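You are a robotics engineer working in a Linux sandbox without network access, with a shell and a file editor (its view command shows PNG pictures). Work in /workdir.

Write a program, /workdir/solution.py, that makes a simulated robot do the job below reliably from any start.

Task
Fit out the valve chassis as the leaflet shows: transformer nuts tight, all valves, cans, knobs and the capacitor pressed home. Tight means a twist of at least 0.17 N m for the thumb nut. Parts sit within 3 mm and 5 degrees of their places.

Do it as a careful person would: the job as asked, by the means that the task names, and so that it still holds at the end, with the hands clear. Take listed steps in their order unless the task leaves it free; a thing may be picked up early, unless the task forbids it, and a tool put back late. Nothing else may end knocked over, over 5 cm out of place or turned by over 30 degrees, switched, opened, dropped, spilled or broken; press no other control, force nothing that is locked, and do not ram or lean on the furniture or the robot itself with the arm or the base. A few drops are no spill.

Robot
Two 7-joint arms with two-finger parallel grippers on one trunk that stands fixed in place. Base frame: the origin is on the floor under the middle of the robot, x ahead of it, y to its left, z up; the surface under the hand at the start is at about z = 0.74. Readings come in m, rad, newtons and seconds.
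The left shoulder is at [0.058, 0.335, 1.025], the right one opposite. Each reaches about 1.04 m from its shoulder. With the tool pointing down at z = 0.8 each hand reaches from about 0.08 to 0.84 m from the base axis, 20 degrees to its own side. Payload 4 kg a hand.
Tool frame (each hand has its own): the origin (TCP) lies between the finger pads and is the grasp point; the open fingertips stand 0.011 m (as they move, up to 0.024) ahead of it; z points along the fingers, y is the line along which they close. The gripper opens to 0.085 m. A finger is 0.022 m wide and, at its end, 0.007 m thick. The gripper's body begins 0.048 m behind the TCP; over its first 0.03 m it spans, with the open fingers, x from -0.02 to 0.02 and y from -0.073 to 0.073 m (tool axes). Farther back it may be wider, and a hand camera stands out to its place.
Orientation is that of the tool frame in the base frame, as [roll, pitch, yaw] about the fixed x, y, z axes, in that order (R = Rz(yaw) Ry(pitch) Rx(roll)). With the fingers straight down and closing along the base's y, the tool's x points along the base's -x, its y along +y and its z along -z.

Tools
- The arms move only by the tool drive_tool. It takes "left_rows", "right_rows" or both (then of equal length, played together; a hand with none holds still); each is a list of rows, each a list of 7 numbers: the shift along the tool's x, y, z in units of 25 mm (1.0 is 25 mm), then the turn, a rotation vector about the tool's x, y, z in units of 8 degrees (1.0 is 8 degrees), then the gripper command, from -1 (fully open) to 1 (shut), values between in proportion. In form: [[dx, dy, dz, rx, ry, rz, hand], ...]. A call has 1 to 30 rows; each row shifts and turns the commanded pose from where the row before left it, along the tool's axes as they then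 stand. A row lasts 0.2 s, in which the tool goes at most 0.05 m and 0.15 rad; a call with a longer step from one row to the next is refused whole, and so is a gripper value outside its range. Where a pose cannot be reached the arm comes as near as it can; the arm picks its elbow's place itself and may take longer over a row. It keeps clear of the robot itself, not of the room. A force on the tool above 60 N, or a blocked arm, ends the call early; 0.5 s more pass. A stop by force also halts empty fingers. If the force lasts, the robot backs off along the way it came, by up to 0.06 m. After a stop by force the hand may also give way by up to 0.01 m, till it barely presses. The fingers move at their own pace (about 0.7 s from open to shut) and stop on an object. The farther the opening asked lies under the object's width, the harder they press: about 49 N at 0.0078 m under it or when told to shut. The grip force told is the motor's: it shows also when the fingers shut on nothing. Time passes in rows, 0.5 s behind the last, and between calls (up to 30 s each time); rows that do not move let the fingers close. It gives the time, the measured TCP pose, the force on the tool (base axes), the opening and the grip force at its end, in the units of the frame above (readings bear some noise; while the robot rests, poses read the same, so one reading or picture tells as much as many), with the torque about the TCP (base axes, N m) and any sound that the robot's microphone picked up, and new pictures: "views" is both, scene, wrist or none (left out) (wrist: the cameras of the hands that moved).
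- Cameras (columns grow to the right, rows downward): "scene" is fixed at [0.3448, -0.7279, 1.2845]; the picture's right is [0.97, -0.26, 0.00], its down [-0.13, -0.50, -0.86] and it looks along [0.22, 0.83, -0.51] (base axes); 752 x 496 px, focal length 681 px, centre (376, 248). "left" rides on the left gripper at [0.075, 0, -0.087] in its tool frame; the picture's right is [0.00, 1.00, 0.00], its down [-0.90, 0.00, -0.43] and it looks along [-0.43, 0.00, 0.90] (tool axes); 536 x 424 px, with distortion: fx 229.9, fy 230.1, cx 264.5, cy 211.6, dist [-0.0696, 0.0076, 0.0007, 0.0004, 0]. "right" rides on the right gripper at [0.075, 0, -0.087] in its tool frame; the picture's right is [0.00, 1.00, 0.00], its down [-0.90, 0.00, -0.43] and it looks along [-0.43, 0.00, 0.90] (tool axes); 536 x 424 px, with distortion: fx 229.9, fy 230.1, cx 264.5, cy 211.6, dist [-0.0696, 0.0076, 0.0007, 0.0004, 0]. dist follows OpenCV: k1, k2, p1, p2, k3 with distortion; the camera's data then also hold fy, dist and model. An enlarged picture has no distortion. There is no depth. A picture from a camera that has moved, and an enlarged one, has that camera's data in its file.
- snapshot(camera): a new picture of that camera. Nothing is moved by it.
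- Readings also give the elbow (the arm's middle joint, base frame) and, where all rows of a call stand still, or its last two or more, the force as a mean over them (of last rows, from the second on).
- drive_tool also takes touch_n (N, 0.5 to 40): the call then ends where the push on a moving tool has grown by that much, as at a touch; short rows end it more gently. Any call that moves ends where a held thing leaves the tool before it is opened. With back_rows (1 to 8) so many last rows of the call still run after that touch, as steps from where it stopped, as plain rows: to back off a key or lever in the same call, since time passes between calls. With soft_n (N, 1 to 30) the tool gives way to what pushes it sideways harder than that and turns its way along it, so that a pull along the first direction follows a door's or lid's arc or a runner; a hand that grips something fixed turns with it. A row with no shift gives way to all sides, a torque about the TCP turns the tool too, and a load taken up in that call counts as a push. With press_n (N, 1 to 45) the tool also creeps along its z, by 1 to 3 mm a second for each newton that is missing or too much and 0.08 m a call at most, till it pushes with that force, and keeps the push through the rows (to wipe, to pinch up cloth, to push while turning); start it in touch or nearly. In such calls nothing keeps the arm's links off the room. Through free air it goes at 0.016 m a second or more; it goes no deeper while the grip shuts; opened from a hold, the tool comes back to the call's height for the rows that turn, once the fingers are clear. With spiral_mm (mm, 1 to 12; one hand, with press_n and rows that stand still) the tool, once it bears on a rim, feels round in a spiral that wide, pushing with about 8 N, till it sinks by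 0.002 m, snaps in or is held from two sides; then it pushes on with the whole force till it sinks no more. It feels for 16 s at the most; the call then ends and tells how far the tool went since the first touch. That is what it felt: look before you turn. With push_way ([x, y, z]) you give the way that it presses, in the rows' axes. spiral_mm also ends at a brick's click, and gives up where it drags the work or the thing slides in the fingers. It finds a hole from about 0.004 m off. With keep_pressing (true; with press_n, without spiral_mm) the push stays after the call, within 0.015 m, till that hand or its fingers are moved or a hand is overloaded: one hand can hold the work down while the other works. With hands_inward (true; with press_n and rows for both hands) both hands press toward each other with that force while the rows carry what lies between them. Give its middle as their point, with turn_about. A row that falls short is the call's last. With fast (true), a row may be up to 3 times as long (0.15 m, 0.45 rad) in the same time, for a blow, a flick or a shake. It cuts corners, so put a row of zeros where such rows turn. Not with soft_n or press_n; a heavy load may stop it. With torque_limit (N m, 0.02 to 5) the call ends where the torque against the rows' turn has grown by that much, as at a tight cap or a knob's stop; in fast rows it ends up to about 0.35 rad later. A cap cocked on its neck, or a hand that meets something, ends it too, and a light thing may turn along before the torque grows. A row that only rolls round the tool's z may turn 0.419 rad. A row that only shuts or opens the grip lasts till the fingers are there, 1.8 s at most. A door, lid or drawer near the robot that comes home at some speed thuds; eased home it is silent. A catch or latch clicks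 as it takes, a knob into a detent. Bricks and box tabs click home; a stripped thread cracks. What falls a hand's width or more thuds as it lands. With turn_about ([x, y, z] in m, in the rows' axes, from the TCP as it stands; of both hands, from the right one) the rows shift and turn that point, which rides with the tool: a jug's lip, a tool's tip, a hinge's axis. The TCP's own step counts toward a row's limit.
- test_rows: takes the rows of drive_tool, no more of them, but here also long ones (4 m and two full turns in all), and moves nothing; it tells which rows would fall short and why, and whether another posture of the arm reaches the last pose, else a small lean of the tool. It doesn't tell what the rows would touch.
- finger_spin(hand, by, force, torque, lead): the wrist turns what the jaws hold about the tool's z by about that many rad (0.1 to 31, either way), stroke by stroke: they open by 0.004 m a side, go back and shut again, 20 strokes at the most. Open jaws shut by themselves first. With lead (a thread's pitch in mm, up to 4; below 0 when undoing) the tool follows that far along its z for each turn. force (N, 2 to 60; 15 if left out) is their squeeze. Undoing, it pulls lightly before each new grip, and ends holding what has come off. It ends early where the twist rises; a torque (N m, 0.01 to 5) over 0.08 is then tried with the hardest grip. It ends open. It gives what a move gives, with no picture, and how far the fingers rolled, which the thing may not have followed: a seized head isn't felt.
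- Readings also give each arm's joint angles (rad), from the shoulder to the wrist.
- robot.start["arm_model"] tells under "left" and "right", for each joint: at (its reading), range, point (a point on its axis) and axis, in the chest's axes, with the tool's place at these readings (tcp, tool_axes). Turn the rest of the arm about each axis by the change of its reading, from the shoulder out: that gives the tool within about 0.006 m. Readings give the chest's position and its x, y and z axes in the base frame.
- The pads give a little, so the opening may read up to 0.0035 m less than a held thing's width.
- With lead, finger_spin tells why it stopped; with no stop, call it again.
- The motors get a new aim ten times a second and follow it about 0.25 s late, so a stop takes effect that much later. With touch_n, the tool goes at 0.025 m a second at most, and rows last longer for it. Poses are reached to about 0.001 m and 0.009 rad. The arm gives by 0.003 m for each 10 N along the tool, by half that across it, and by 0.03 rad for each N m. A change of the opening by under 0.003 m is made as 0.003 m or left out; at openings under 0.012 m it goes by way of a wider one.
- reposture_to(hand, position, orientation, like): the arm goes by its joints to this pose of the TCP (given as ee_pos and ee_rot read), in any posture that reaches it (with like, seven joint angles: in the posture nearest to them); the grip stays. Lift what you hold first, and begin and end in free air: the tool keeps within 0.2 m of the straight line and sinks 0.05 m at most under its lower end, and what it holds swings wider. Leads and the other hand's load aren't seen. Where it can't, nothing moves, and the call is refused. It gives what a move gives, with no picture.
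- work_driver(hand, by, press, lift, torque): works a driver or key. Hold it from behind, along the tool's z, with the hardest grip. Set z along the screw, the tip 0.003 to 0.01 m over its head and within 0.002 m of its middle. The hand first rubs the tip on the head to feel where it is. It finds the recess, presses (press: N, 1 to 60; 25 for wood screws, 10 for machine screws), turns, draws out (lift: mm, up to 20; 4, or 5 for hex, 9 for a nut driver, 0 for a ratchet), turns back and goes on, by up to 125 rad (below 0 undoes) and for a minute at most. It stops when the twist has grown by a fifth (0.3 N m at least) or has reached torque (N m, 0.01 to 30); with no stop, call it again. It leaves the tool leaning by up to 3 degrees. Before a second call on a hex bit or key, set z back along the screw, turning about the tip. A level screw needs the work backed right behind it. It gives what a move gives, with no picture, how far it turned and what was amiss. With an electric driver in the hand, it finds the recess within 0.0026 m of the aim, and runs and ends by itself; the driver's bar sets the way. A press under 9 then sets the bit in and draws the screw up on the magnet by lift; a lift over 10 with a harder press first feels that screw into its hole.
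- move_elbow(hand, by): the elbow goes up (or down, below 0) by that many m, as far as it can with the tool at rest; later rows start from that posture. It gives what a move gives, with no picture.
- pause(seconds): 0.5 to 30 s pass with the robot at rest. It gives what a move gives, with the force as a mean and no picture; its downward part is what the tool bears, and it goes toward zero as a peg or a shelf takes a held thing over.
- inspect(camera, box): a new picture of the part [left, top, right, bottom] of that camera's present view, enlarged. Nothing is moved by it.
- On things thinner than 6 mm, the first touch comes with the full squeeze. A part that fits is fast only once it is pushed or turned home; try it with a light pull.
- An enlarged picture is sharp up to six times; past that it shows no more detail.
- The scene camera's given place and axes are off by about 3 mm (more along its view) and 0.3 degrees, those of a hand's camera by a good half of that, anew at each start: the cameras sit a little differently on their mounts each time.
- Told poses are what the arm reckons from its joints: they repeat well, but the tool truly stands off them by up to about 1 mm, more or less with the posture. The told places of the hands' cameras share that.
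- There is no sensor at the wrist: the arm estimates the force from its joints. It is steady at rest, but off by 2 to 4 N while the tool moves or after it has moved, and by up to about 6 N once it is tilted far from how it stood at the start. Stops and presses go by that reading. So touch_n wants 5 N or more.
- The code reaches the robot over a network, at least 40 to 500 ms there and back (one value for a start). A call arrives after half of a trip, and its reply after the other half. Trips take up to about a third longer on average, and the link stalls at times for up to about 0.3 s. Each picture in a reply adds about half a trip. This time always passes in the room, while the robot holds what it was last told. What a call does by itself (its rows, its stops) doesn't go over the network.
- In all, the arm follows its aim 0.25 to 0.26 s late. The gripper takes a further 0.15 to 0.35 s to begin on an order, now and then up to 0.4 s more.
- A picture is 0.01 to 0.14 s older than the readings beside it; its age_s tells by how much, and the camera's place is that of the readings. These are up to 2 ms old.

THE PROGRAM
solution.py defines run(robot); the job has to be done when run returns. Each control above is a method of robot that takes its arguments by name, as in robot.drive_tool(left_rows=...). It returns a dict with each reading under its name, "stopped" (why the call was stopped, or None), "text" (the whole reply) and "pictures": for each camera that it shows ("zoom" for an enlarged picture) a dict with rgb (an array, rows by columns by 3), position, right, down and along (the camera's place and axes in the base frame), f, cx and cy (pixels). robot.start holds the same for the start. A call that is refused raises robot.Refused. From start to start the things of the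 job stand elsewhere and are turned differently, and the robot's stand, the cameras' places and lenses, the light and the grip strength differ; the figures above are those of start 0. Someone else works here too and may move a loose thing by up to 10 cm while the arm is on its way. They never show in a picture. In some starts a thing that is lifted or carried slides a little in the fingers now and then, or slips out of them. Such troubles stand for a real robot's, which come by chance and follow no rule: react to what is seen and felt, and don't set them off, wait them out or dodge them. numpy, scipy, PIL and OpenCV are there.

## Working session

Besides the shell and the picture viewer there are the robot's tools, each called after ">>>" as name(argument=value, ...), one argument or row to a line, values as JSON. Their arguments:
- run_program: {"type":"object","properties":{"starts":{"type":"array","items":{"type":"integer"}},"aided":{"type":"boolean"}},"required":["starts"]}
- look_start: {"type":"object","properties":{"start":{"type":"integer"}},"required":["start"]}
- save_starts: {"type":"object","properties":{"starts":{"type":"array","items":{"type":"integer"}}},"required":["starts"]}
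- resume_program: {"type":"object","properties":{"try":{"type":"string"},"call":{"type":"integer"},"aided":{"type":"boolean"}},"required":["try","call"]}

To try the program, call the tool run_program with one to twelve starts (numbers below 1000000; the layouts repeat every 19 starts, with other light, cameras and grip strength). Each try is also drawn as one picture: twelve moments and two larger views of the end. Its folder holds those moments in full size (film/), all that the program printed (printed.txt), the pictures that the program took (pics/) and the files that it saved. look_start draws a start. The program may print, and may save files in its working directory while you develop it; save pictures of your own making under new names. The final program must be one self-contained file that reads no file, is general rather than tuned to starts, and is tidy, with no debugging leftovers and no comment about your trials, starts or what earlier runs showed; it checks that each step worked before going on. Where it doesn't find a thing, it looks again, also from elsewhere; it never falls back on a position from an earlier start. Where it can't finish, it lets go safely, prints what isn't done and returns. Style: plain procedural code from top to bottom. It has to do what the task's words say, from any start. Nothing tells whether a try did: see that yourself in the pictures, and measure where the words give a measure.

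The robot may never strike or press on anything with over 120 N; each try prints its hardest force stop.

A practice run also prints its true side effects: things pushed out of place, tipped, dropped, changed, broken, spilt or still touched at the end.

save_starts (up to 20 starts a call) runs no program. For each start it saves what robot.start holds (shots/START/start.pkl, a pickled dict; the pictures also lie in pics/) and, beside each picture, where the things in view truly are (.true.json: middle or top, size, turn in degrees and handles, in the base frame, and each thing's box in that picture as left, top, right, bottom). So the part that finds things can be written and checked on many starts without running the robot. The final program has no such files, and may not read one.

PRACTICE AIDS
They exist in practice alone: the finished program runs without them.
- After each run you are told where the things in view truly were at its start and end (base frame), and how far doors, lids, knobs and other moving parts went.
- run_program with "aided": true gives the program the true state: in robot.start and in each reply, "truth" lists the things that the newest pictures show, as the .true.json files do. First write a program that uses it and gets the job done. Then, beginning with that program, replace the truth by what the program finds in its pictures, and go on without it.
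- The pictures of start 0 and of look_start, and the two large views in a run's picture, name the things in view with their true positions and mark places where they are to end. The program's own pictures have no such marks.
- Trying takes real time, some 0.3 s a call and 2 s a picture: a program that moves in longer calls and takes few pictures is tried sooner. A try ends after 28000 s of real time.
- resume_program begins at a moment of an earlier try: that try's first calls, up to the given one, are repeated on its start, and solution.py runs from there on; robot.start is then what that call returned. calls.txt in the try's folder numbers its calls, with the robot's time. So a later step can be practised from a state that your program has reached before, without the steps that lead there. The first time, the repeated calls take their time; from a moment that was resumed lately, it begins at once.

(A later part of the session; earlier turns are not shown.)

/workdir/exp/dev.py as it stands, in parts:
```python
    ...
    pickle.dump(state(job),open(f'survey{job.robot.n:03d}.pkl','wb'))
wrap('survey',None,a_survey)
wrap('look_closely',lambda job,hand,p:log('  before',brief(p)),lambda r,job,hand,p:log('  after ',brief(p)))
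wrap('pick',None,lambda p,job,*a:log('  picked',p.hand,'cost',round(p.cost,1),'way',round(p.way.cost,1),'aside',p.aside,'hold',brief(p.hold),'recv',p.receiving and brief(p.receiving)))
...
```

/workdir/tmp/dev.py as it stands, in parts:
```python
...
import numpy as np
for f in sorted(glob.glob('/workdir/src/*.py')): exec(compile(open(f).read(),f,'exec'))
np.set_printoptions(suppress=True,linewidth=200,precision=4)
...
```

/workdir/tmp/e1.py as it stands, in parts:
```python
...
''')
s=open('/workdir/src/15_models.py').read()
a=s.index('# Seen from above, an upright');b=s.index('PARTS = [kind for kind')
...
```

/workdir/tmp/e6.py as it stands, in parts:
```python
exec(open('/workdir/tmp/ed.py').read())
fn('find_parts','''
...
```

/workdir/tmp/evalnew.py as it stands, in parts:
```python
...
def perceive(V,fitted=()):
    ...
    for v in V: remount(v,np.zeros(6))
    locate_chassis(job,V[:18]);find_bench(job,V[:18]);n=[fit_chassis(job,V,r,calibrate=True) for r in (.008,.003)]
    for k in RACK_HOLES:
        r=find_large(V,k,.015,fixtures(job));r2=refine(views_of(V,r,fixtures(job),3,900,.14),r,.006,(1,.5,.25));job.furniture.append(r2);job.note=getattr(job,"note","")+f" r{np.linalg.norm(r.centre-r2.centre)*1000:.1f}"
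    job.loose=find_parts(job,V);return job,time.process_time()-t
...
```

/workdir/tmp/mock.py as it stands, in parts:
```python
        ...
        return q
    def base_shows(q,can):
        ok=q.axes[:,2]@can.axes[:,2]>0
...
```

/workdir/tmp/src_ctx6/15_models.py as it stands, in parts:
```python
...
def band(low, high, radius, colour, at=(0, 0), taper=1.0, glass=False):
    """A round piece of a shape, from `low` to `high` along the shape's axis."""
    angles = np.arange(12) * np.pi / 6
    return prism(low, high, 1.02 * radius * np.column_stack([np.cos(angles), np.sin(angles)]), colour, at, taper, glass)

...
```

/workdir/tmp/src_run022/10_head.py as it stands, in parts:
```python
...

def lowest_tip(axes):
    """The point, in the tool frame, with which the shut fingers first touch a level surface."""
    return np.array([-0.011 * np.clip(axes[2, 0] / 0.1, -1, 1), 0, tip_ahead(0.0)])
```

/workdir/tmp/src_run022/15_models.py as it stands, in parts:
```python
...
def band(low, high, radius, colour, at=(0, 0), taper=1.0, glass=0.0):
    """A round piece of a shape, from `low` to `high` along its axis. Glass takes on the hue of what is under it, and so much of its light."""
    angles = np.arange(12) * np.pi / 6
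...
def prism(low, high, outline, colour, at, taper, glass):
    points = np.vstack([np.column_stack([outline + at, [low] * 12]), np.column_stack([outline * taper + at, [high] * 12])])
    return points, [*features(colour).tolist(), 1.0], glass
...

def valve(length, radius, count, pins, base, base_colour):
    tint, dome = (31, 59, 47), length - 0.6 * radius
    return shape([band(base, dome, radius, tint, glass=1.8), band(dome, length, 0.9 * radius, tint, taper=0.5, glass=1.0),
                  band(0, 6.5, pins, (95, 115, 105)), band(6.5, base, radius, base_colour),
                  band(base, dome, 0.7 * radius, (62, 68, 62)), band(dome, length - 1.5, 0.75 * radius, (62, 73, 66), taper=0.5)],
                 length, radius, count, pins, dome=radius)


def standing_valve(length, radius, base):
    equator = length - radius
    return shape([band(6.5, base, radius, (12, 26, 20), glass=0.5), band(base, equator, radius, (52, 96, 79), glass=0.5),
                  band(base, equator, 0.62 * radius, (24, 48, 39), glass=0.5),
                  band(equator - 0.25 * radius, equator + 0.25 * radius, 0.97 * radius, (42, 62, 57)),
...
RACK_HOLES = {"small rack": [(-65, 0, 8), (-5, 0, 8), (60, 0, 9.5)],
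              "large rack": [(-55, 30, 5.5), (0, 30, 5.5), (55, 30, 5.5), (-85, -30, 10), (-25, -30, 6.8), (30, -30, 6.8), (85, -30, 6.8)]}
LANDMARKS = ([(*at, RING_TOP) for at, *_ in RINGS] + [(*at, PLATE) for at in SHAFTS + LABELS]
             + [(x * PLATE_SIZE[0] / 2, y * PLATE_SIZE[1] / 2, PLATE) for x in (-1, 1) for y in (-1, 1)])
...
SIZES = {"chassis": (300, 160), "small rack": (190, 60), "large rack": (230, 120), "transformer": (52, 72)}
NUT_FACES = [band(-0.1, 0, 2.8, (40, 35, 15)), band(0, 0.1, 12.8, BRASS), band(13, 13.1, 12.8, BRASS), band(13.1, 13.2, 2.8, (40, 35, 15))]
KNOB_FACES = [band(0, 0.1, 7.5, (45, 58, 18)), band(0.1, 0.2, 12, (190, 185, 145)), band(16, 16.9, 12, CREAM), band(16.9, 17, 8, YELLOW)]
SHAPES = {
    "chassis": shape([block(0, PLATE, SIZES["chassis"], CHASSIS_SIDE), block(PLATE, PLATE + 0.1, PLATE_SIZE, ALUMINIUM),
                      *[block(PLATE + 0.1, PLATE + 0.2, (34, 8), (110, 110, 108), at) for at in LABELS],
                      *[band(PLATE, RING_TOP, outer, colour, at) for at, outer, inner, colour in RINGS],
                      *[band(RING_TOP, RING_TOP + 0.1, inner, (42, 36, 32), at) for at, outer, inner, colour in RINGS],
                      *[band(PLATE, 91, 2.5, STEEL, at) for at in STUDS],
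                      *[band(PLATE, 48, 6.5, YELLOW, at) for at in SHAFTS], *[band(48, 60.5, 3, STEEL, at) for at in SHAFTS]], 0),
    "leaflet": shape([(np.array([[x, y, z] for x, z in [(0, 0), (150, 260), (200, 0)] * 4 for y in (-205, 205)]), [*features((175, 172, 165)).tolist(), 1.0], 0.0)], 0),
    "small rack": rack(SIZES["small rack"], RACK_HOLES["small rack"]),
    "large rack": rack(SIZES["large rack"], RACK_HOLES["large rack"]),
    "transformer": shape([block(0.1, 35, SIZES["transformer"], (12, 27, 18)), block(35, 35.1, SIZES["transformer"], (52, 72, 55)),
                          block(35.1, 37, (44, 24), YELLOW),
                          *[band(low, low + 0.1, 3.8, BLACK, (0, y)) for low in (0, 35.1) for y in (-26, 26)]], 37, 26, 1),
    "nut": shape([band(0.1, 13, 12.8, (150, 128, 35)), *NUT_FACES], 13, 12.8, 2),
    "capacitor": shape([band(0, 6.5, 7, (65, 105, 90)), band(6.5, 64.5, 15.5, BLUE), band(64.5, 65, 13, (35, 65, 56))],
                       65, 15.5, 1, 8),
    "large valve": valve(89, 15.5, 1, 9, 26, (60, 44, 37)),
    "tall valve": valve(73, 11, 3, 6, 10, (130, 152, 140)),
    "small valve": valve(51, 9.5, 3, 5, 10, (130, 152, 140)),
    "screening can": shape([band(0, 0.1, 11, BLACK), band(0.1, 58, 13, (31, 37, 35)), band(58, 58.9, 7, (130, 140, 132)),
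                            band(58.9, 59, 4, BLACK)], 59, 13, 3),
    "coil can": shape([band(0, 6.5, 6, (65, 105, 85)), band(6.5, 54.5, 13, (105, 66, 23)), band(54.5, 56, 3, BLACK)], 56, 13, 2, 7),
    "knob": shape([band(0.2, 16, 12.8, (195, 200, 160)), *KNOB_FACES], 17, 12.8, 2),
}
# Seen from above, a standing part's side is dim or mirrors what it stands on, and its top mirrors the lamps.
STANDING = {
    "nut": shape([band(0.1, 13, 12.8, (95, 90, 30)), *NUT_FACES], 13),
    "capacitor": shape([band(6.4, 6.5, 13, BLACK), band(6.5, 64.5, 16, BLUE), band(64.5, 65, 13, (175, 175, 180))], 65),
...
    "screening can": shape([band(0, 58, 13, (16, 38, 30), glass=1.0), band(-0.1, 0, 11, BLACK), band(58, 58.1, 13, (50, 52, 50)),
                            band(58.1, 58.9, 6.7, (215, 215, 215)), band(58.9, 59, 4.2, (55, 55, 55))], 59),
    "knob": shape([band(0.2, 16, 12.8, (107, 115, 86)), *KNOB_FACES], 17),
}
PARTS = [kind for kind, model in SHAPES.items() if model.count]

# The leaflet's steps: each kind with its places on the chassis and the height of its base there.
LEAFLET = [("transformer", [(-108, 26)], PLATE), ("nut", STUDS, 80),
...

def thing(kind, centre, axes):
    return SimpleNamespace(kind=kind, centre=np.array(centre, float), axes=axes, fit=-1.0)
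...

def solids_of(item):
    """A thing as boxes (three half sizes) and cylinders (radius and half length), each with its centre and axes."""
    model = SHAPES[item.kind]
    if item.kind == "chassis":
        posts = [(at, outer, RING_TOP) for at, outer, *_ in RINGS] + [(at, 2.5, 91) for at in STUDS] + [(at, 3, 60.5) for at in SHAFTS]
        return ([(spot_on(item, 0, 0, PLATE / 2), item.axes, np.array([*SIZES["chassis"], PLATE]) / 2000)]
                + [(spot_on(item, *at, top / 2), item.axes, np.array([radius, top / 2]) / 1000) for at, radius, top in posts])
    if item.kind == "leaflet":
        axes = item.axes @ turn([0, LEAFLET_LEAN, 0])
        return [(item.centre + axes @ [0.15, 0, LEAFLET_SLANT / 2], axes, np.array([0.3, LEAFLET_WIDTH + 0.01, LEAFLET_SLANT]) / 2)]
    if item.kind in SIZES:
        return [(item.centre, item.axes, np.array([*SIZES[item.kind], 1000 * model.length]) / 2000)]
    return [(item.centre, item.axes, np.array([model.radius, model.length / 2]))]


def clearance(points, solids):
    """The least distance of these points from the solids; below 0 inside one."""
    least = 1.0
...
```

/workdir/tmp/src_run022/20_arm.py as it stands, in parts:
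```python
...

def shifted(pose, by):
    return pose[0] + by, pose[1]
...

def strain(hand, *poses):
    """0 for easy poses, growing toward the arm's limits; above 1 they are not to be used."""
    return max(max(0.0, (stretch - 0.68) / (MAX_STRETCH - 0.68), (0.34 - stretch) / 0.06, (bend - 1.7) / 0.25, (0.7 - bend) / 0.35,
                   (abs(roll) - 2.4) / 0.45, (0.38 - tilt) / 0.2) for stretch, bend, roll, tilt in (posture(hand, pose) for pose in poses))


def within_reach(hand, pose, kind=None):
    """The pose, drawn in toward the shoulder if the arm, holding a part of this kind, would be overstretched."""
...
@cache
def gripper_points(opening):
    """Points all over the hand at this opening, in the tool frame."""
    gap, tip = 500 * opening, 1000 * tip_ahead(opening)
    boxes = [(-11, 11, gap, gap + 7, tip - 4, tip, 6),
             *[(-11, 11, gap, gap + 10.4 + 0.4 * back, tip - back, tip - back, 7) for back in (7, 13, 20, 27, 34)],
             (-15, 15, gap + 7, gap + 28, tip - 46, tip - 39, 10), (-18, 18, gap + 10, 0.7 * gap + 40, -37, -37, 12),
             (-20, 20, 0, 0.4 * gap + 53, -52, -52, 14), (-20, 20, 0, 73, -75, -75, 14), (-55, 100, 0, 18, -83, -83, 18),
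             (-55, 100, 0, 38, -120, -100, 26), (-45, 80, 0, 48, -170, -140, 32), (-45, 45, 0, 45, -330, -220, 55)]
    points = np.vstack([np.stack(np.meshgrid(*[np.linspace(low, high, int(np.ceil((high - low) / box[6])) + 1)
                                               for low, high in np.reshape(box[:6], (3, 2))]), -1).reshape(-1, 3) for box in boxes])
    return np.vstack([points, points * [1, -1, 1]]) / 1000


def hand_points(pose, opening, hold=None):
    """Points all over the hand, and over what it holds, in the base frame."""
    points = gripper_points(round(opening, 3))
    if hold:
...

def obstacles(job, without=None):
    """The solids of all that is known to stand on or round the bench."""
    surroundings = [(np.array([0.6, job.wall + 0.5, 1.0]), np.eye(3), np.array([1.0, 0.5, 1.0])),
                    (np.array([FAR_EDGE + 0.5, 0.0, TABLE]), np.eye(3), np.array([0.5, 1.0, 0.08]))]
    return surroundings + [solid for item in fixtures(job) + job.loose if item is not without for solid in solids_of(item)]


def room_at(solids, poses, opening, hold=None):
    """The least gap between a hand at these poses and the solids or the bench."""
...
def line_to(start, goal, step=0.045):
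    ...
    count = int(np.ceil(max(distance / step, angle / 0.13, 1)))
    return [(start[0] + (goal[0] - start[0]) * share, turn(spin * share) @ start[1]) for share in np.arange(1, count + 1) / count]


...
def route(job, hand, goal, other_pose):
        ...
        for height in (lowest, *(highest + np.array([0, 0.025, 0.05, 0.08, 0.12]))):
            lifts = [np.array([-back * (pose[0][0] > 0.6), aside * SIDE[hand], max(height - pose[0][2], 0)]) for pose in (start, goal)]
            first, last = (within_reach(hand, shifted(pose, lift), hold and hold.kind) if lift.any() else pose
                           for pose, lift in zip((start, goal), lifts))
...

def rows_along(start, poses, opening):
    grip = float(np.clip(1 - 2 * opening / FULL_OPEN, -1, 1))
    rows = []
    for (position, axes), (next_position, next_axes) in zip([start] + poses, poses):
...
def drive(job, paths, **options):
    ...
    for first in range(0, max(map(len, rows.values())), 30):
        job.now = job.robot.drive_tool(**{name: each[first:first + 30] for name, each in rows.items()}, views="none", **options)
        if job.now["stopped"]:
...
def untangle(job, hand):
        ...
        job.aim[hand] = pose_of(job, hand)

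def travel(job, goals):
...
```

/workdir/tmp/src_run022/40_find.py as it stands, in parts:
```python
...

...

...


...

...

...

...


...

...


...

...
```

```bash
cd /workdir; export OMP_NUM_THREADS=1; (python3 tmp/mock.py 6 15 3 | cut -c1-200 > tmp/ref_mock.txt) & 
cat > tmp/ref.py <<'E'
exec(open('/workdir/tmp/evalnew.py').read().split("if __name__=='__main__':\n  for a")[0])
job,t=perceive(survey_views(16)[0]);print([round(p.fit,4) for p in job.loose],sum(p.centre for p in job.loose),job.wall,[f.centre for f in job.furniture])
job=state_at('021_start62',323,'survey');job.loose=[];f=find_parts(job,job.views);print([round(p.fit,4) for p in f],sum(p.centre for p in f))
E
python3 tmp/ref.py > tmp/ref_out.txt; wait
cat > tmp/e7.py <<'E'
exec(open('/workdir/tmp/ed.py').read())
sub('''



def lowest_tip''','''


def lowest_tip''')
# ---- models
sub('''    """A round piece of a shape, from `low` to `high` along its axis. Glass takes on the hue of what is under it, and so much of its light."""''',
'''    """A round piece of a shape, from `low` to `high` along the shape's axis.

    With `glass` it takes on the hue of what lies under it, and that share of its brightness."""''')
sub('''    points = np.vstack([np.column_stack([outline + at, [low] * 12]), np.column_stack([outline * taper + at, [high] * 12])])''',
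'''    points = np.column_stack([np.vstack([outline, outline * taper]) + at, np.repeat([low, high], 12)])''')
fn('valve','''
def valve(length, radius, count, pins, base, base_colour):
    tint, dome = (31, 59, 47), length - 0.6 * radius
    return shape([band(base, dome, radius, tint, glass=1.8),
                  band(dome, length, 0.9 * radius, tint, taper=0.5, glass=1.0),
                  band(0, 6.5, pins, (95, 115, 105)),
                  band(6.5, base, radius, base_colour),
                  band(base, dome, 0.7 * radius, (62, 68, 62)),
                  band(dome, length - 1.5, 0.75 * radius, (62, 73, 66), taper=0.5)],
                 length, radius, count, pins, dome=radius)
''')
sub('''(12, 26, 20), glass=0.5), band(base''','''(12, 26, 20), glass=0.5),
                  band(base''')
sub('''(55, 30, 5.5), (-85''','''(55, 30, 5.5),
                             (-85''')
s=open('/workdir/src/15_models.py').read()
a=s.index('NUT_FACES = ');b=s.index('def thing(')
s=s[:a]+'''NUT_FACES = [band(-0.1, 0, 2.8, (40, 35, 15)), band(0, 0.1, 12.8, BRASS),
             band(13, 13.1, 12.8, BRASS), band(13.1, 13.2, 2.8, (40, 35, 15))]
KNOB_FACES = [band(0, 0.1, 7.5, (45, 58, 18)), band(0.1, 0.2, 12, (190, 185, 145)),
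              band(16, 16.9, 12, CREAM), band(16.9, 17, 8, YELLOW)]
EASEL = np.array([[x, y, z] for x, z in [(0, 0), (150, 260), (200, 0)] * 4 for y in (-205, 205)])
SHAPES = {
    "chassis": shape([block(0, PLATE, SIZES["chassis"], CHASSIS_SIDE), block(PLATE, PLATE + 0.1, PLATE_SIZE, ALUMINIUM),
                      *[block(PLATE + 0.1, PLATE + 0.2, (34, 8), (110, 110, 108), at) for at in LABELS],
                      *[band(PLATE, RING_TOP, outer, colour, at) for at, outer, inner, colour in RINGS],
                      *[band(RING_TOP, RING_TOP + 0.1, inner, (42, 36, 32), at) for at, outer, inner, colour in RINGS],
                      *[band(PLATE, 91, 2.5, STEEL, at) for at in STUDS],
                      *[band(PLATE, 48, 6.5, YELLOW, at) for at in SHAFTS],
                      *[band(48, 60.5, 3, STEEL, at) for at in SHAFTS]], 0),
    "leaflet": shape([(EASEL, [*features((175, 172, 165)).tolist(), 1.0], 0.0)], 0),
    "small rack": rack(SIZES["small rack"], RACK_HOLES["small rack"]),
    "large rack": rack(SIZES["large rack"], RACK_HOLES["large rack"]),
    "transformer": shape([block(0.1, 35, SIZES["transformer"], (12, 27, 18)),
                          block(35, 35.1, SIZES["transformer"], (52, 72, 55)),
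                          block(35.1, 37, (44, 24), YELLOW),
                          *[band(low, low + 0.1, 3.8, BLACK, (0, y)) for low in (0, 35.1) for y in (-26, 26)]],
                         37, 26, 1),
    "nut": shape([band(0.1, 13, 12.8, (150, 128, 35)), *NUT_FACES], 13, 12.8, 2),
    "capacitor": shape([band(0, 6.5, 7, (65, 105, 90)), band(6.5, 64.5, 15.5, BLUE), band(64.5, 65, 13, (35, 65, 56))],
                       65, 15.5, 1, 8),
    "large valve": valve(89, 15.5, 1, 9, 26, (60, 44, 37)),
    "tall valve": valve(73, 11, 3, 6, 10, (130, 152, 140)),
    "small valve": valve(51, 9.5, 3, 5, 10, (130, 152, 140)),
    "screening can": shape([band(0, 0.1, 11, BLACK), band(0.1, 58, 13, (31, 37, 35)),
                            band(58, 58.9, 7, (130, 140, 132)), band(58.9, 59, 4, BLACK)], 59, 13, 3),
    "coil can": shape([band(0, 6.5, 6, (65, 105, 85)), band(6.5, 54.5, 13, (105, 66, 23)), band(54.5, 56, 3, BLACK)],
                      56, 13, 2, 7),
    "knob": shape([band(0.2, 16, 12.8, (195, 200, 160)), *KNOB_FACES], 17, 12.8, 2),
}
# Seen from above, a standing part's side is dim or mirrors what it stands on, and its top mirrors the lamps.
STANDING = {
    "nut": shape([band(0.1, 13, 12.8, (95, 90, 30)), *NUT_FACES], 13),
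    "capacitor": shape([band(6.4, 6.5, 13, BLACK), band(6.5, 64.5, 16, BLUE), band(64.5, 65, 13, (175, 175, 180))], 65),
    "large valve": standing_valve(89, 15.5, 26),
    "tall valve": standing_valve(73, 11, 10),
    "small valve": standing_valve(51, 9.5, 10),
    "screening can": shape([band(0, 58, 13, (16, 38, 30), glass=1.0), band(-0.1, 0, 11, BLACK),
                            band(58, 58.1, 13, (50, 52, 50)), band(58.1, 58.9, 6.7, (215, 215, 215)),
                            band(58.9, 59, 4.2, (55, 55, 55))], 59),
    "knob": shape([band(0.2, 16, 12.8, (107, 115, 86)), *KNOB_FACES], 17),
}
PARTS = [kind for kind, model in SHAPES.items() if model.count]

# The leaflet's steps: each kind with its places on the chassis and the height of its base there.
LEAFLET = [("transformer", [(-108, 26)], PLATE),
           ("nut", STUDS, 80),
           *[(kind, SOCKETS[kind][3], 47.5) for kind in ("capacitor", "large valve", "tall valve", "small valve")],
           ("screening can", SOCKETS["small valve"][3], 46.5),
           ("coil can", SOCKETS["coil can"][3], 47.5),
           ("knob", SHAFTS, 50.5)]
STEPS = [(kind, (*at, base + 500 * SHAPES[kind].length)) for kind, places, base in LEAFLET for at in places]


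'''+s[b:]
open('/workdir/src/15_models.py','w').write(s)
fn('solids_of','''
def solids_of(item):
    """A thing as boxes (three half sizes) and cylinders (radius and half length), each with its centre and axes."""
    model = SHAPES[item.kind]
    if item.kind == "chassis":
        posts = [(at, outer, RING_TOP) for at, outer, *_ in RINGS]
        posts += [(at, 2.5, 91) for at in STUDS] + [(at, 3, 60.5) for at in SHAFTS]
        box = spot_on(item, 0, 0, PLATE / 2), item.axes, np.array([*SIZES["chassis"], PLATE]) / 2000
        return [box] + [(spot_on(item, *at, top / 2), item.axes, np.array([radius, top / 2]) / 1000)
                        for at, radius, top in posts]
    if item.kind == "leaflet":
        axes, half = item.axes @ turn([0, LEAFLET_LEAN, 0]), np.array([0.3, LEAFLET_WIDTH + 0.01, LEAFLET_SLANT]) / 2
        return [(item.centre + axes @ (half * [1, 0, 1]), axes, half)]
    if item.kind in SIZES:
        return [(item.centre, item.axes, np.array([*SIZES[item.kind], 1000 * model.length]) / 2000)]
    return [(item.centre, item.axes, np.array([model.radius, model.length / 2]))]
''')
# ---- arms
sub('''def shifted(pose, by):''','''def alike(a, b, distance, angle):
    """Whether two poses lie within this distance and angle of each other."""
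    return np.less(apart(a, b), (distance, angle)).all()


def shifted(pose, by):''')
fn('strain','''
def strain(hand, *poses):
    """0 for easy poses, growing toward the arm's limits; above 1 they are not to be used."""
    return max(max(0.0, (stretch - 0.68) / (MAX_STRETCH - 0.68), (0.34 - stretch) / 0.06, (bend - 1.7) / 0.25,
                   (0.7 - bend) / 0.35, (abs(roll) - 2.4) / 0.45, (0.38 - tilt) / 0.2)
               for stretch, bend, roll, tilt in (posture(hand, pose) for pose in poses))
''')
fn('gripper_points','''
def gripper_points(opening):
    """Points all over the hand at this opening, in the tool frame: one half as boxes with a spacing, then mirrored."""
    gap, tip = 500 * opening, 1000 * tip_ahead(opening)
    boxes = [(-11, 11, gap, gap + 7, tip - 4, tip, 6),
             *[(-11, 11, gap, gap + 10.4 + 0.4 * back, tip - back, tip - back, 7) for back in (7, 13, 20, 27, 34)],
             (-15, 15, gap + 7, gap + 28, tip - 46, tip - 39, 10), (-18, 18, gap + 10, 0.7 * gap + 40, -37, -37, 12),
             (-20, 20, 0, 0.4 * gap + 53, -52, -52, 14), (-20, 20, 0, 73, -75, -75, 14),
             (-55, 100, 0, 18, -83, -83, 18), (-55, 100, 0, 38, -120, -100, 26),
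             (-45, 80, 0, 48, -170, -140, 32), (-45, 45, 0, 45, -330, -220, 55)]
    points = []
    for *bounds, spacing in boxes:
        points += product(*[np.linspace(low, high, int(np.ceil((high - low) / spacing)) + 1)
                            for low, high in np.reshape(bounds, (3, 2))])
    return np.vstack([points, np.multiply(points, [1, -1, 1])]) / 1000
''')
fn('obstacles','''
def obstacles(job, without=None):
    """The solids of all that is known to stand on or round the bench."""
    wall = np.array([0.6, job.wall + 0.5, 1.0]), np.eye(3), np.array([1.0, 0.5, 1.0])
    clutter = np.array([FAR_EDGE + 0.5, 0.0, TABLE]), np.eye(3), np.array([0.5, 1.0, 0.08])
    items = [item for item in fixtures(job) + job.loose if item is not without]
    return [wall, clutter] + [solid for item in items for solid in solids_of(item)]
''')
sub('''    return [(start[0] + (goal[0] - start[0]) * share, turn(spin * share) @ start[1]) for share in np.arange(1, count + 1) / count]''',
'''    return [(start[0] + (goal[0] - start[0]) * share, turn(spin * share) @ start[1])
            for share in np.arange(1, count + 1) / count]''')
sub('''max(height - pose[0][2], 0)]) for pose in (start, goal)]''','''max(height - pose[0][2], 0)])
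                     for pose in (start, goal)]''')
sub('''        job.now = job.robot.drive_tool(**{name: each[first:first + 30] for name, each in rows.items()}, views="none", **options)''',
'''        batch = {name: each[first:first + 30] for name, each in rows.items()}
        job.now = job.robot.drive_tool(**batch, views="none", **options)''')
sub('''position=job.now[hand + "_ee_pos"], orientation=job.now[hand + "_ee_rot"], like=USUAL_JOINTS)''','''position=job.now[hand + "_ee_pos"],
                                         orientation=job.now[hand + "_ee_rot"], like=USUAL_JOINTS)''')
sub('''if np.max(np.divide(apart(job.aim[hand], goal), (0.004, 0.03))) > 1]''','''if not alike(job.aim[hand], goal, 0.004, 0.03)]''')
sub('''if np.max(np.divide(apart(job.aim[plan.hand], plan.hover), (0.025, 0.3))) < 1:''','''if alike(job.aim[plan.hand], plan.hover, 0.025, 0.3):''')
sub('''sum(np.max(np.divide(apart(pose, failed), (0.006, 0.15))) < 1 for failed''','''sum(alike(pose, failed, 0.006, 0.15) for failed''')
# ---- pictures
sub('''        light = (cv2.GaussianBlur(sample * weight, (0, 0), blur) + 0.02 * usual) / (cv2.GaussianBlur(weight, (0, 0), blur)[..., None] + 0.02)
    told = np.column_stack([picture["right"], picture["down"], picture["along"]])
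    view = SimpleNamespace(hand=hand, image=features(rgb * cv2.resize(MAT / light, rgb.shape[1::-1])), focal=picture["f"],
                           centre=np.array([picture["cx"], picture["cy"]]) - 0.5,
                           told_position=np.array(picture["position"]), told_axes=Rotation.from_matrix(told).as_matrix())''',
'''        total = cv2.GaussianBlur(weight, (0, 0), blur)[..., None] + 0.02
        light = (cv2.GaussianBlur(sample * weight, (0, 0), blur) + 0.02 * usual) / total
    told = Rotation.from_matrix(np.column_stack([picture["right"], picture["down"], picture["along"]])).as_matrix()
    view = SimpleNamespace(hand=hand, image=features(rgb * cv2.resize(MAT / light, rgb.shape[1::-1])),
                           focal=picture["f"], centre=np.array([picture["cx"], picture["cy"]]) - 0.5,
                           told_position=np.array(picture["position"]), told_axes=told)''')
sub('''"""The picture redrawn as if its camera looked straight down: at the height of `spot` it is a map of `scale` px/m."""''','''"""The picture as if its camera looked straight down: at the height of `spot` it is a map of `scale` px/m."""''')
sub('''axes=np.diag([1.0, -1.0, -1.0]), focal=scale * (view.position[2] - spot[2]),''','''axes=np.diag([1.0, -1.0, -1.0]),
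                          focal=scale * (view.position[2] - spot[2]),''')
sub('''    top.image = cv2.warpPerspective(source, warp, tuple(size.tolist()), flags=flags)
    top.seen = cv2.warpPerspective(np.ones(source.shape[:2], np.float32), warp, tuple(size.tolist()), flags=flags) > 0.99''',
'''    top.image = cv2.warpPerspective(source, warp, size.tolist(), flags=flags)
    top.seen = cv2.warpPerspective(np.ones(source.shape[:2], np.float32), warp, size.tolist(), flags=flags) > 0.99''')
sub('''"""Prepare a top view for matching, given the things known to be there. Their shades and edges may be a little off."""''','''"""Prepare a top view for matching, given the things known to be there, whose shades and edges may be a bit off."""''')
sub('''    mat, wood, *others = [np.abs(known - colour).sum(-1) < 0.01 for colour in features([MAT, WOOD, ALUMINIUM, RACK_SIDE, CHASSIS_SIDE])]''',
'''    surfaces = features([MAT, WOOD, ALUMINIUM, RACK_SIDE, CHASSIS_SIDE])
    mat, wood, *others = [np.abs(known - colour).sum(-1) < 0.01 for colour in surfaces]''')
sub('''    scores = cv2.matchTemplate(top.stack[window], picture, cv2.TM_CCORR) - cv2.matchTemplate(top.litter[window], margin, cv2.TM_CCORR)''',
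'''    scores = cv2.matchTemplate(top.stack[window], picture, cv2.TM_CCORR)
    scores -= cv2.matchTemplate(top.litter[window], margin, cv2.TM_CCORR)''')
# ---- finding
sub('''    margin = margin_in(view, places)
    return np.linalg.norm((places - view.position)[..., :2], axis=-1) + np.maximum(55 - margin, 0) * 0.004 + (margin < 1)''',
'''    aside, margin = np.linalg.norm((places - view.position)[..., :2], axis=-1), margin_in(view, places)
    return aside + np.maximum(55 - margin, 0) * 0.004 + (margin < 1)''')
sub('''focal=100 * scale, centre=np.array([columns // 2, rows // 2]))''','''focal=100 * scale,
                            centre=np.array([columns // 2, rows // 2]))''')
sub('''    whole.image, whole.seen = np.array([top.image for top in tops])[nearest], np.array([top.seen for top in tops])[nearest]''',
'''    whole.image = np.array([top.image for top in tops])[nearest]
    whole.seen = np.array([top.seen for top in tops])[nearest]''')
sub('''        best = best_of([best] + [match_all(tops, thing(best.kind, best.centre, yawed(angle) @ best.axes), 0.004) for angle in (-step, step)])''',
'''        turned = [thing(best.kind, best.centre, yawed(angle) @ best.axes) for angle in (-step, step)]
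        best = best_of([best] + [match_all(tops, each, 0.004) for each in turned])''')
sub('''    rough = sorted((match(whole, thing(kind, centre, yawed(angle)), 0.8) for angle in np.radians(np.arange(0, 360, 7.2))), key=lambda item: item.fit)
''','''    rough = [match(whole, thing(kind, centre, yawed(angle)), 0.8) for angle in np.radians(np.arange(0, 360, 7.2))]
    rough.sort(key=lambda item: item.fit)
''')
fn('find_bench','''
def find_bench(job, views):
    """The outline of the mat, which ends on the left at a wall, and the leaflet, which is known by its foot."""
    whole = bench_map(views, TABLE, 500, [job.chassis])
    red, blue, brightness = np.moveaxis(cv2.blur(whole.image, (3, 3)), -1, 0)
    green = whole.seen & (np.hypot(red, blue) < 0.6)
    mat = cv2.morphologyEx(green.astype(np.uint8), cv2.MORPH_OPEN, np.ones((9, 9))) > 0
    job.outline = cv2.convexHull(whole.places[mat][:, :2].astype(np.float32))
    job.wall = whole.places[mat.sum(1) > 0.4 * mat.sum(1).max(), 0, 1].max()
    white = whole.seen & (np.hypot(red - 1.7, blue - 0.3) < 0.6) & (brightness > -0.15)
    paper = (white & (whole.strange > 1.5) & (whole.places[..., 0] > 0.7)).astype(np.uint8)
    paper = cv2.morphologyEx(cv2.morphologyEx(paper, cv2.MORPH_OPEN, np.ones((9, 2))), cv2.MORPH_CLOSE, np.ones((5, 5)))
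    front = whole.places[np.arange(len(paper)), paper.argmax(1)][paper.any(1)]
    job.furniture, most = [], 50
    for angle in np.radians(np.arange(-20, 20.1, 0.5)) if len(front) else ():
        depth, along, _ = (front @ yawed(angle)).T
        in_line = np.abs(depth - depth[:, None]) < 0.004
        together = in_line & (np.abs(along - along[:, None] - LEAFLET_WIDTH / 2) < LEAFLET_WIDTH / 2 + 0.002)
        foot = front[together[together.sum(1).argmax()]]
        if len(foot) > most:
            job.furniture, most = [thing("leaflet", (foot[0] + foot[-1]) / 2, yawed(angle))], len(foot)
''')
sub('''        if top.seen[max(v - half + 2, 0):v + half - 1, max(u - half + 2, 0):u + half - 1].all() and margin_in(top, point) > half + span + 1:
            scores = cv2.matchTemplate(image[window], expected[v - half:v + half + 1, u - half:u + half + 1], cv2.TM_CCOEFF_NORMED)''',
'''        patch = np.s_[v - half:v + half + 1, u - half:u + half + 1]
        if margin_in(top, point) > half + span + 1 and top.seen[patch][2:-2, 2:-2].all():
            scores = cv2.matchTemplate(image[window], expected[patch], cv2.TM_CCOEFF_NORMED)''')
sub('''TABLE + marks[:, 2:] / 1000) for view, marks, pixels in seen]''','''TABLE + marks[:, 2:] / 1000)
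                 for view, marks, pixels in seen]''')
sub('''    under = [item for item in fixtures(job) if item.kind in SIZES and (np.abs((point - item.centre) @ item.axes)[:2] * 2000 < SIZES[item.kind]).all()]
    return max([TABLE] + [centre[2] + half[2] for centre, _, half in (solids_of(item)[0] for item in under)])''',
'''    boxes = [solids_of(item)[0] for item in fixtures(job) if item.kind in SIZES]
    return max([TABLE] + [centre[2] + half[2] for centre, axes, half in boxes
                          if (np.abs((point - centre) @ axes) < half)[:2].all()])''')
fn('resting_poses','''
def resting_poses(job, kind, view, place):
    """The ways in which a part seen toward this place may be resting: on the bench, a rack or the chassis."""
    model, pixel = SHAPES[kind], project(view, place)
    if kind == "transformer":
        ways = [(yawed(angle), model.length / 2) for angle in np.radians(np.arange(0, 180, 15))]
    else:
        ways = [(np.eye(3), model.length / 2)] + [(turn([np.pi, 0, 0]), model.length / 2)] * (kind in CANS)
        ways += [(yawed(angle) @ turn([0, np.pi / 2, 0]), model.radius)
                 for angle in np.radians(np.arange(0, 360 if model.dome else 180, 18))]
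    poses = []
    for floor, pins_at in ((0.0, 0.0), (0.015, 0.0085), (0.045, 0.051), (0.082, 0.082)):
        if not floor or abs(floor_at(job, back_project(view, pixel, TABLE + floor + 0.012)) - TABLE - floor) < 0.001:
            for axes, height in ways:
                base = pins_at if model.pins and axes[2, 2] > 0.5 else floor
                poses.append(thing(kind, back_project(view, pixel, TABLE + base + height), axes))
    return poses
''')
fn('views_of','''
def views_of(views, part, known, most, scale, half=0.09):
    """Top views round a part, from the cameras nearest above it that see it past the known things."""
    neighbours = [item for item in known if item.kind in PARTS and np.linalg.norm(item.centre - part.centre) < 0.12]
    solids, ray = [solid for item in neighbours for solid in solids_of(item)], np.linspace(0.02, 0.1, 9)[:, None]
    near = sorted(views, key=lambda view: awkwardness(view, part.centre))[:most + 1]
    near = near[:1] + [view for view in near[1:] if margin_in(view, part.centre) >= 50]
    clear = [view for view in near if clearance(part.centre + ray * unit(view.position - part.centre), solids) > 0]
    return [set_background(top_view(view, part.centre, half, scale), known) for view in (clear or near)[:most]]
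''')
fn('base_shows','''
def base_shows(view, can):
    """Whether the end of a lying can or knob that is taken for its base shows thin bright pins, or a dark opening."""
    model, axis = SHAPES[can.kind], can.axes[:, 2]
    across = can.centre - axis * model.length / 2 + np.linspace(-0.012, 0.012, 61)[:, None] * np.cross(UP, axis)
    if not model.pins:
        face = across[16:-16] + np.linspace(-0.005, 0.005, 7)[:, None, None] * UP
        return brightness_at(view, face).mean() < (-0.4 if can.kind == "knob" else -1.55)
    profile = brightness_at(view, across + np.linspace(0.001, 0.005, 9)[:, None, None] * axis).mean(0, keepdims=True)
    return (profile - cv2.morphologyEx(profile, cv2.MORPH_OPEN, np.ones((1, 13))))[0, 7:-7].max() > 0.3
''')
fn('wafer_brightness','''
def wafer_brightness(view, valve):
    """How bright a lying valve is all across, just above its pins, where the pale wafer should be."""
    model, axis, angles = SHAPES[valve.kind], valve.axes[:, 2], np.linspace(-0.7, 0.7, 15)
    facing = tool_axes(view.position - valve.centre, axis).T[:2]
    arc = model.radius * np.column_stack([np.cos(angles), np.sin(angles)]) @ facing
    arcs = valve.centre + (np.linspace(0.005, 0.012, 15)[:, None, None] - model.length / 2) * axis + arc
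    return min(np.convolve(np.percentile(brightness_at(view, arcs), 25, axis=1), np.ones(5) / 5, "valid").max(), 0.3)
''')
sub('''    return max((match(top, way, 0.008) for way in (part, flipped(part))), key=lambda way: way.fit + 0.3 * wafer_brightness(view, way))''',
'''    ways = [match(top, way, 0.008) for way in (part, flipped(part))]
    return max(ways, key=lambda way: way.fit + 0.3 * wafer_brightness(view, way))''')
sub('''        matches = sorted((match(top, pose, SHAPES[kind].length / 3 + 0.01) for pose in resting_poses(job, kind, view, place)), key=merit, reverse=True)
        for lying in (True, False):
            rough += islice((part for part in matches if is_lying(part) == lying and part.fit > 0.1 and rests_soundly(job, part)), 1)''',
'''        matches = [match(top, pose, SHAPES[kind].length / 3 + 0.01) for pose in resting_poses(job, kind, view, place)]
        matches = sorted((part for part in matches if part.fit > 0.1), key=merit, reverse=True)
        for lying in (True, False):
            rough += islice((part for part in matches if is_lying(part) == lying and rests_soundly(job, part)), 1)''')
sub('''    return [(views[witness], place) for place, witness in zip(whole.places[seeds], whole.witness[seeds]) if on_bench(job, place)]''',
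'''    return [(views[i], place) for i, place in zip(whole.witness[seeds], whole.places[seeds]) if on_bench(job, place)]''')
sub('''        found[i] = refine(views_of(views, part, others(part), 2, 1200), right_way_round(views, others(part), part), 0.004, (3, 1.5))''',
'''        tops = views_of(views, part, others(part), 2, 1200)
        found[i] = refine(tops, right_way_round(views, others(part), part), 0.004, (3, 1.5))''')
# ---- looking
sub('''    offset = np.array([(0, 0, 0), (0.04, -0.06, 0), (-0.03, 0.04, 0)][job.sweeps % 3])''','''    ahead, aside = [(0, 0), (0.04, -0.06), (-0.03, 0.04)][job.sweeps % 3]''')
sub('''            spots = {"left": np.array([x, min(y + offset[1], 0.55), TABLE]) + offset * [1, 0, 0], "right": np.array([x, y - 0.6, TABLE]) + offset}''',
'''            spots = {"left": np.array([x + ahead, min(y + aside, 0.55), TABLE]),
                     "right": np.array([x + ahead, y + aside - 0.6, TABLE])}''')
sub('''        spot = min((spot_on(job.chassis, x, 0, PLATE) for x in (-40, 40)), key=lambda spot: np.linalg.norm(spot - SHOULDER[hand]))''',
'''        spots = [spot_on(job.chassis, x, 0, PLATE) for x in (-40, 40)]
        spot = min(spots, key=lambda spot: np.linalg.norm(spot - SHOULDER[hand]))''')
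sub('''        rack_found = find_large(views, kind, SHAPES[kind].length, fixtures(job))
        if rack_found.fit > 0.5:
            job.furniture.append(refine(views_of(views, rack_found, fixtures(job), 3, 900, 0.14), rack_found, 0.006, (1, 0.5, 0.25)))
    job.loose, job.views = find_parts(job, views), views''','''        found = find_large(views, kind, SHAPES[kind].length, fixtures(job))
        if found.fit > 0.5:
            tops = views_of(views, found, fixtures(job), 3, 900, 0.14)
            job.furniture.append(refine(tops, found, 0.006, (1, 0.5, 0.25)))
    job.loose = find_parts(job, views)''')
sub('''            options.append((10 * strain(hand, pose) ** 4 + 1000 * hidden + abs(aside) + apart(job.aim[hand], pose)[1], pose, way))''',
'''            cost = 10 * strain(hand, pose) ** 4 + 1000 * hidden + abs(aside) + apart(job.aim[hand], pose)[1]
            options.append((cost, pose, way))''')
sub('''"""Find out which end of a lying can is its base, by a slanting look at the end that is easier to see."""''','''"""Find out which end of a lying can or knob is its base, by a slanting look at the end that is easier to see."""''')
# ---- planning
sub('''    return thing(part.kind, (part.centre - position) @ axes * [1, 0, 1], turn(swing(across, np.round(across[1]) * np.array([0, 1, 0]))) @ own)''',
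'''    squaring = turn(swing(across, np.round(across[1]) * np.array([0, 1, 0])))
    return thing(part.kind, (part.centre - position) @ axes * [1, 0, 1], squaring @ own)''')
fn('grip_lines','''
def grip_lines(part):
    """Where the jaws can close on a part: a cost, the point between them, their direction and the width there."""
    model, axis = SHAPES[part.kind], part.axes[:, 2]
    if part.kind == "transformer":
        return [(2.0 * i, part.centre, sign * part.axes[:, i], SIZES["transformer"][i] / 1000)
                for i, sign in product((0, 1), (1, -1))]
    if not is_lying(part):
        point = part.centre + UP * (model.length / 2 - model.dome - 0.003)
        return [(0.0, point, heading(angle), 2 * model.radius) for angle in np.radians(np.arange(0, 360, 20))]
    across = np.cross(UP, axis)
    near_base = model.length / 2 if part.kind in FLAT_PARTS else max(model.length - model.dome - 0.041, 0.01)
    places = [(0.0, near_base), (0.7, near_base + 0.007), (1.0, max(near_base - 0.012, 0.009)),
              (1.2, model.length / 2), (1.5, model.length - model.dome - 0.008)]
    lines = [(cost, part.centre + (place - model.length / 2) * axis, sign * across, 2 * model.radius)
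             for (cost, place), sign in product(places, (1, -1))]
    if model.length < FULL_OPEN - 0.008:
        for aside, skew, sign in product((0, -0.004, 0.004, -0.007, 0.007), (0, -0.2, 0.2), (1, -1)):
            cost = 3.0 + 200 * abs(aside) + 8 * abs(skew)
            lines.append((cost, part.centre + aside * across, sign * yawed(skew) @ axis, model.length))
    return lines
''')
sub('''        for roll, pitch, slack in product(rolls, (0, -15, 15, -30, 30, -45, 45), (0.014, 0.007)):
            axes = tool_axes(np.cross(UP, closing), -UP) @ turn([np.radians(roll), 0, 0]) @ turn([0, np.radians(pitch), 0])''',
'''        upright = tool_axes(np.cross(UP, closing), -UP)
        for roll, pitch, slack in product(rolls, (0, -15, 15, -30, 30, -45, 45), (0.014, 0.007)):
            axes = upright @ turn([np.radians(roll), 0, 0]) @ turn([0, np.radians(pitch), 0])''')
sub('''            cost += crowding(clearance(hand_points(shifted(pose, 0.006 * (hold.kind == "nut") * UP), opening), solids) - 0.001)''',
'''            lowest = shifted(pose, 0.006 * UP) if hold.kind == "nut" else pose
            cost += crowding(clearance(hand_points(lowest, opening), solids) - 0.001)''')
fn('best_receiving','''
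def best_receiving(job, hand, kind, taken, place):
    """The best hold from above, on a part whose lower `taken` metres lie in the other hand; and its cost."""
    model, best = SHAPES[kind], (np.inf, None)
    shaft, pads = model.length - model.dome, UP * (tip_ahead(2 * model.radius) - 0.008)
    for lean, grip in product(np.radians([0, -8, 8, -16, 16, -24, 24]), (0.026, 0.018)):
        tips = 0.0045 if kind in FLAT_PARTS else max(shaft - grip, taken + 0.011 * abs(np.sin(lean)))
        held = shaft - tips
        cost = 10 * abs(lean) + 120 * (0.026 - held)
        if cost < best[0] and held > 0.008:
            axes = turn([0, np.pi + lean, 0])
            hold = thing(kind, pads + axes[:, 2] * (model.length / 2 - tips - 0.008), axes)
            best = min(best, (cost + best_placing(job, hand, hold, place)[0], hold), key=lambda option: option[0])
    return best
''')
sub('''hover=hover, hold=hold, receiving=receiving, aside''','''hover=hover, hold=hold,
                                       receiving=receiving, aside''')
fn('plan_handover','''
def plan_handover(job, giver, receiving):
    """Poses for both hands, in a V low over the free bench, and the pose from which the taking hand comes in."""
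    hold, taker, solids, options = job.hold[giver], OTHER[giver], obstacles(job), []
    rise = np.pi / 4 - np.arcsin(hold.axes[2, 2]) / 2
    pointing = np.array([0, SIDE[taker] * np.cos(rise), np.sin(rise)])
    axes = tool_axes(np.cross([1.0, 0, 0], pointing), pointing)
    opening, beyond_top = 2 * SHAPES[hold.kind].radius + 0.028, (SHAPES[hold.kind].dome + 0.05) * pointing
    for x, y, z in product((0.37, 0.43, 0.49, 0.55, 0.61), np.arange(-0.35, 0.31, 0.05), (0.82, 0.86, 0.9, 0.95)):
        centre = np.array([x, y, z])
        giving = min((carrying(hold, centre, axes @ yawed(angle)) for angle in (0, np.pi)),
                     key=lambda pose: pose[1][2, 2])
        taking = max((carrying(receiving, centre, axes @ yawed(angle)) for angle in (np.pi / 2, -np.pi / 2)),
                     key=lambda pose: pose[1][0, 0])
        off_chassis = clearance(np.array([[x, y, TABLE + 0.01]]), solids_of(job.chassis)[:1])
        cost = effort(giver, giving) + effort(taker, taking, shifted(taking, beyond_top)) + 10 * z
        cost += 25 * max(0.1 - off_chassis, 0) + 10 * max(0.43 - x, 0) + 2 * np.linalg.norm(centre - job.aim[giver][0])
        options.append((cost, giving, taking))
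    for cost, giving, taking in sorted(options, key=lambda option: option[0]):
        waiting = shifted(taking, beyond_top)
        if cost < np.inf and room_at(solids, [giving, backed_off(giving, 0.06), taking, waiting], opening) > 0.02:
            return giving, taking, waiting
    raise Trouble("there is no room to hand the part over")
''')
sub('''            options.append((cost + effort(hand, pose, shifted(pose, 0.05 * UP)) + 0.2 * apart(job.aim[hand], pose)[1], pose))
    for cost, pose in sorted(options, key=lambda option: option[0]):
        if cost < np.inf and clearance(hand_points(pose, min(job.now[hand + "_width"] + 0.014, FULL_OPEN)), solids) > 0.008:''',
'''            turning = 0.2 * apart(job.aim[hand], pose)[1]
            options.append((cost + effort(hand, pose, shifted(pose, 0.05 * UP)) + turning, pose))
    opening = min(job.now[hand + "_width"] + 0.014, FULL_OPEN)
    for cost, pose in sorted(options, key=lambda option: option[0]):
        if cost < np.inf and clearance(hand_points(pose, opening), solids) > 0.008:''')
sub('''        hold = thing(kind, UP * (0.0255 - SHAPES[kind].length / 2), turn([0, np.pi, 0]) @ yawed(np.pi / 2 * (kind == "transformer")))''',
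'''        axes = turn([0, np.pi, 0]) @ yawed(np.pi / 2 * (kind == "transformer"))
        hold = thing(kind, UP * (0.0255 - SHAPES[kind].length / 2), axes)''')
# ---- acting
sub('''    start = job.aim[hand]
    if glide(job, hand, within_reach(hand, shifted(start, 0.025 * UP), part.kind), touch_n=20 if part.kind == "transformer" else 9):''',
'''    start, most = job.aim[hand], 20 if part.kind == "transformer" else 9
    if glide(job, hand, within_reach(hand, shifted(start, 0.025 * UP), part.kind), touch_n=most):''')
sub('''"""Carry the held part over its place and measure the chassis from there. Gives the tool's pose with the part home."""''','''"""Carry the held part over its place and measure the chassis from there. Gives the pose that brings it home."""''')
sub('''    """Press with this force. Unless the call ends in a stop, the arm's aim is left beyond the tool by the arm's give."""
    stopped = drive(job, {hand: [job.aim[hand]] * rows}, press_n=force, push_way=(way @ job.aim[hand][1]).tolist(), **options)''',
'''    """Press with this force. Unless the call ends in a stop, the arm's aim is left beyond the tool by its give."""
    start = job.aim[hand]
    stopped = drive(job, {hand: [start] * rows}, press_n=force, push_way=(way @ start[1]).tolist(), **options)''')
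sub('''"""Press the held part in. If it doesn't snap in, try all round its place, and press harder where it is in its socket."""''','''"""Press the held part in. If it doesn't snap in, try all round, and press harder where it is in its socket."""''')
sub('''def install(job, hand, place):
''','''def install(job, hand, place):
    """Bring the held part to its place and make it fast there."""
''')
sub('''def rows_along(start, poses, opening):
''','''def rows_along(start, poses, opening):
    """Poses as the rows of drive_tool."""
''')
sub('''    neighbours = [other for other in job.loose
                  if other.kind != kind and any(clearance(part.centre[None], solids_of(other)) < 0.06 for part in parts)]
''','''    centres = np.array([part.centre for part in parts])
    neighbours = [other for other in job.loose if other.kind != kind and clearance(centres, solids_of(other)) < 0.06]
''')
sub('''        hopeful = [part for part in choice if sum(np.linalg.norm(pose[0] - part.centre) < 0.05 for pose in job.failed_grasps) < 3]''',
'''        hopeful = [part for part in choice
                   if sum(np.linalg.norm(pose[0] - part.centre) < 0.05 for pose in job.failed_grasps) < 3]''')
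sub('''    job = SimpleNamespace(robot=robot, now=robot.start, chassis=None, furniture=[], loose=[], fitted=[], views=[], wall=0.67,
                          ghosts=[], failed_grasps=[], sweeps=0, calibrated=False, mount={hand: np.zeros(6) for hand in HANDS},
                          hold=dict.fromkeys(HANDS), opening=dict.fromkeys(HANDS, FULL_OPEN), give=np.zeros(3), turned=0.0)''',
'''    """Take the leaflet's steps one by one. After any setback, look the whole bench over and try again."""
    job = SimpleNamespace(robot=robot, now=robot.start, chassis=None, furniture=[], loose=[], fitted=[], wall=0.67,
                          ghosts=[], failed_grasps=[], sweeps=0, calibrated=False, give=np.zeros(3), turned=0.0,
                          mount={hand: np.zeros(6) for hand in HANDS}, hold=dict.fromkeys(HANDS),
                          opening=dict.fromkeys(HANDS, FULL_OPEN))''')
for f in glob.glob('/workdir/src/*.py'):
    s=open(f).read();s=s.rstrip('\n')+'\n'
    if not f.endswith('10_head.py'): s='\n\n'+s.lstrip('\n')
    open(f,'w').write(s)
E
python3 tmp/e7.py && ./build.sh; awk 'length>120{print FILENAME":"FNR": "$0}' src/*.py
python3 - <<'E'
s=open('/workdir/exp/dev.py').read()
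s=s.replace("wrap('survey',None,a_survey)","wrap('survey',None,a_survey)\nwrap('find_parts',lambda job,views:setattr(job,'views',views))")
open('/workdir/exp/dev.py','w').write(s)
E
(python3 tmp/mock.py 6 15 3 | cut -c1-200 > tmp/new_mock.txt) & python3 tmp/ref.py > tmp/new_out.txt; wait; diff <(sed 's/cpu [0-9]*//' tmp/ref_mock.txt) <(sed 's/cpu [0-9]*//' tmp/new_mock.txt) && echo mock same; diff tmp/ref_out.txt tmp/new_out.txt && echo perception same; cat tmp/new_mock.txt
```

```text
1,3c1,3
< 6 done 18 t 705  calls 308 traL5 nutR1 nutL2 capRh1 larRh3 talRh1 talRh3 talRh5 smaRh2 smaLh2 smaRh4 scrRh1 scrRh2 scrRh7 coiLh3 coiLA16 coiLh3 knoL1 knoL2
< 15 done 18 t 766  calls 332 traL1 nutLA13 nutL1 nutLA13 nutL2 capLh3 larRh2 talRh1 talRh3 talLh10 smaRh2 smaRh2 smaRA17 smaRh3 scrR1 scrRh3 scrRA17 scrRh1 coiLh6 coiLh3 knoR0 knoL1
< 3 done 18 t 758  calls 321 traL2 nutL1 nutL3 capLA15 capRh2 larRh5 talLh5 talRh6 talRh8 smaRh3 smaLh2 smaRA13 smaLh3 scrRh2 scrRh4 scrRh5 coiLh5 coiLh3 knoR1 knoL1
---
> 6 done 18 t 704  calls 308 traL5 nutR1 nutL2 capRh1 larRh3 talRh1 talRh3 talRh5 smaRh2 smaLh2 smaRh4 scrRh1 scrRh2 scrRh7 coiLh3 coiLA16 coiLh3 knoL1 knoL2
> 15 done 18 t 759  calls 332 traL1 nutLA13 nutL1 nutLA13 nutL2 capLh3 larRh2 talRh1 talRh3 talLh10 smaRh2 smaRh2 smaRA17 smaRh3 scrR1 scrRh3 scrRA17 scrRh1 coiLh6 coiLh3 knoR0 knoL1
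> 3 done 18 t 766  calls 321 traL2 nutL1 nutL3 capLA15 capRh2 larRh5 talLh5 talRh6 talRh8 smaRh3 smaLh2 smaRA13 smaLh3 scrRh2 scrRh4 scrRh5 coiLh5 coiLh3 knoR1 knoL1
perception same
6 done 18 t 704 cpu 47 calls 308 traL5 nutR1 nutL2 capRh1 larRh3 talRh1 talRh3 talRh5 smaRh2 smaLh2 smaRh4 scrRh1 scrRh2 scrRh7 coiLh3 coiLA16 coiLh3 knoL1 knoL2
15 done 18 t 759 cpu 53 calls 332 traL1 nutLA13 nutL1 nutLA13 nutL2 capLh3 larRh2 talRh1 talRh3 talLh10 smaRh2 smaRh2 smaRA17 smaRh3 scrR1 scrRh3 scrRA17 scrRh1 coiLh6 coiLh3 knoR0 knoL1
3 done 18 t 766 cpu 72 calls 321 traL2 nutL1 nutL3 capLA15 capRh2 larRh5 talLh5 talRh6 talRh8 smaRh3 smaLh2 smaRA13 smaLh3 scrRh2 scrRh4 scrRh5 coiLh5 coiLh3 knoR1 knoL1
```

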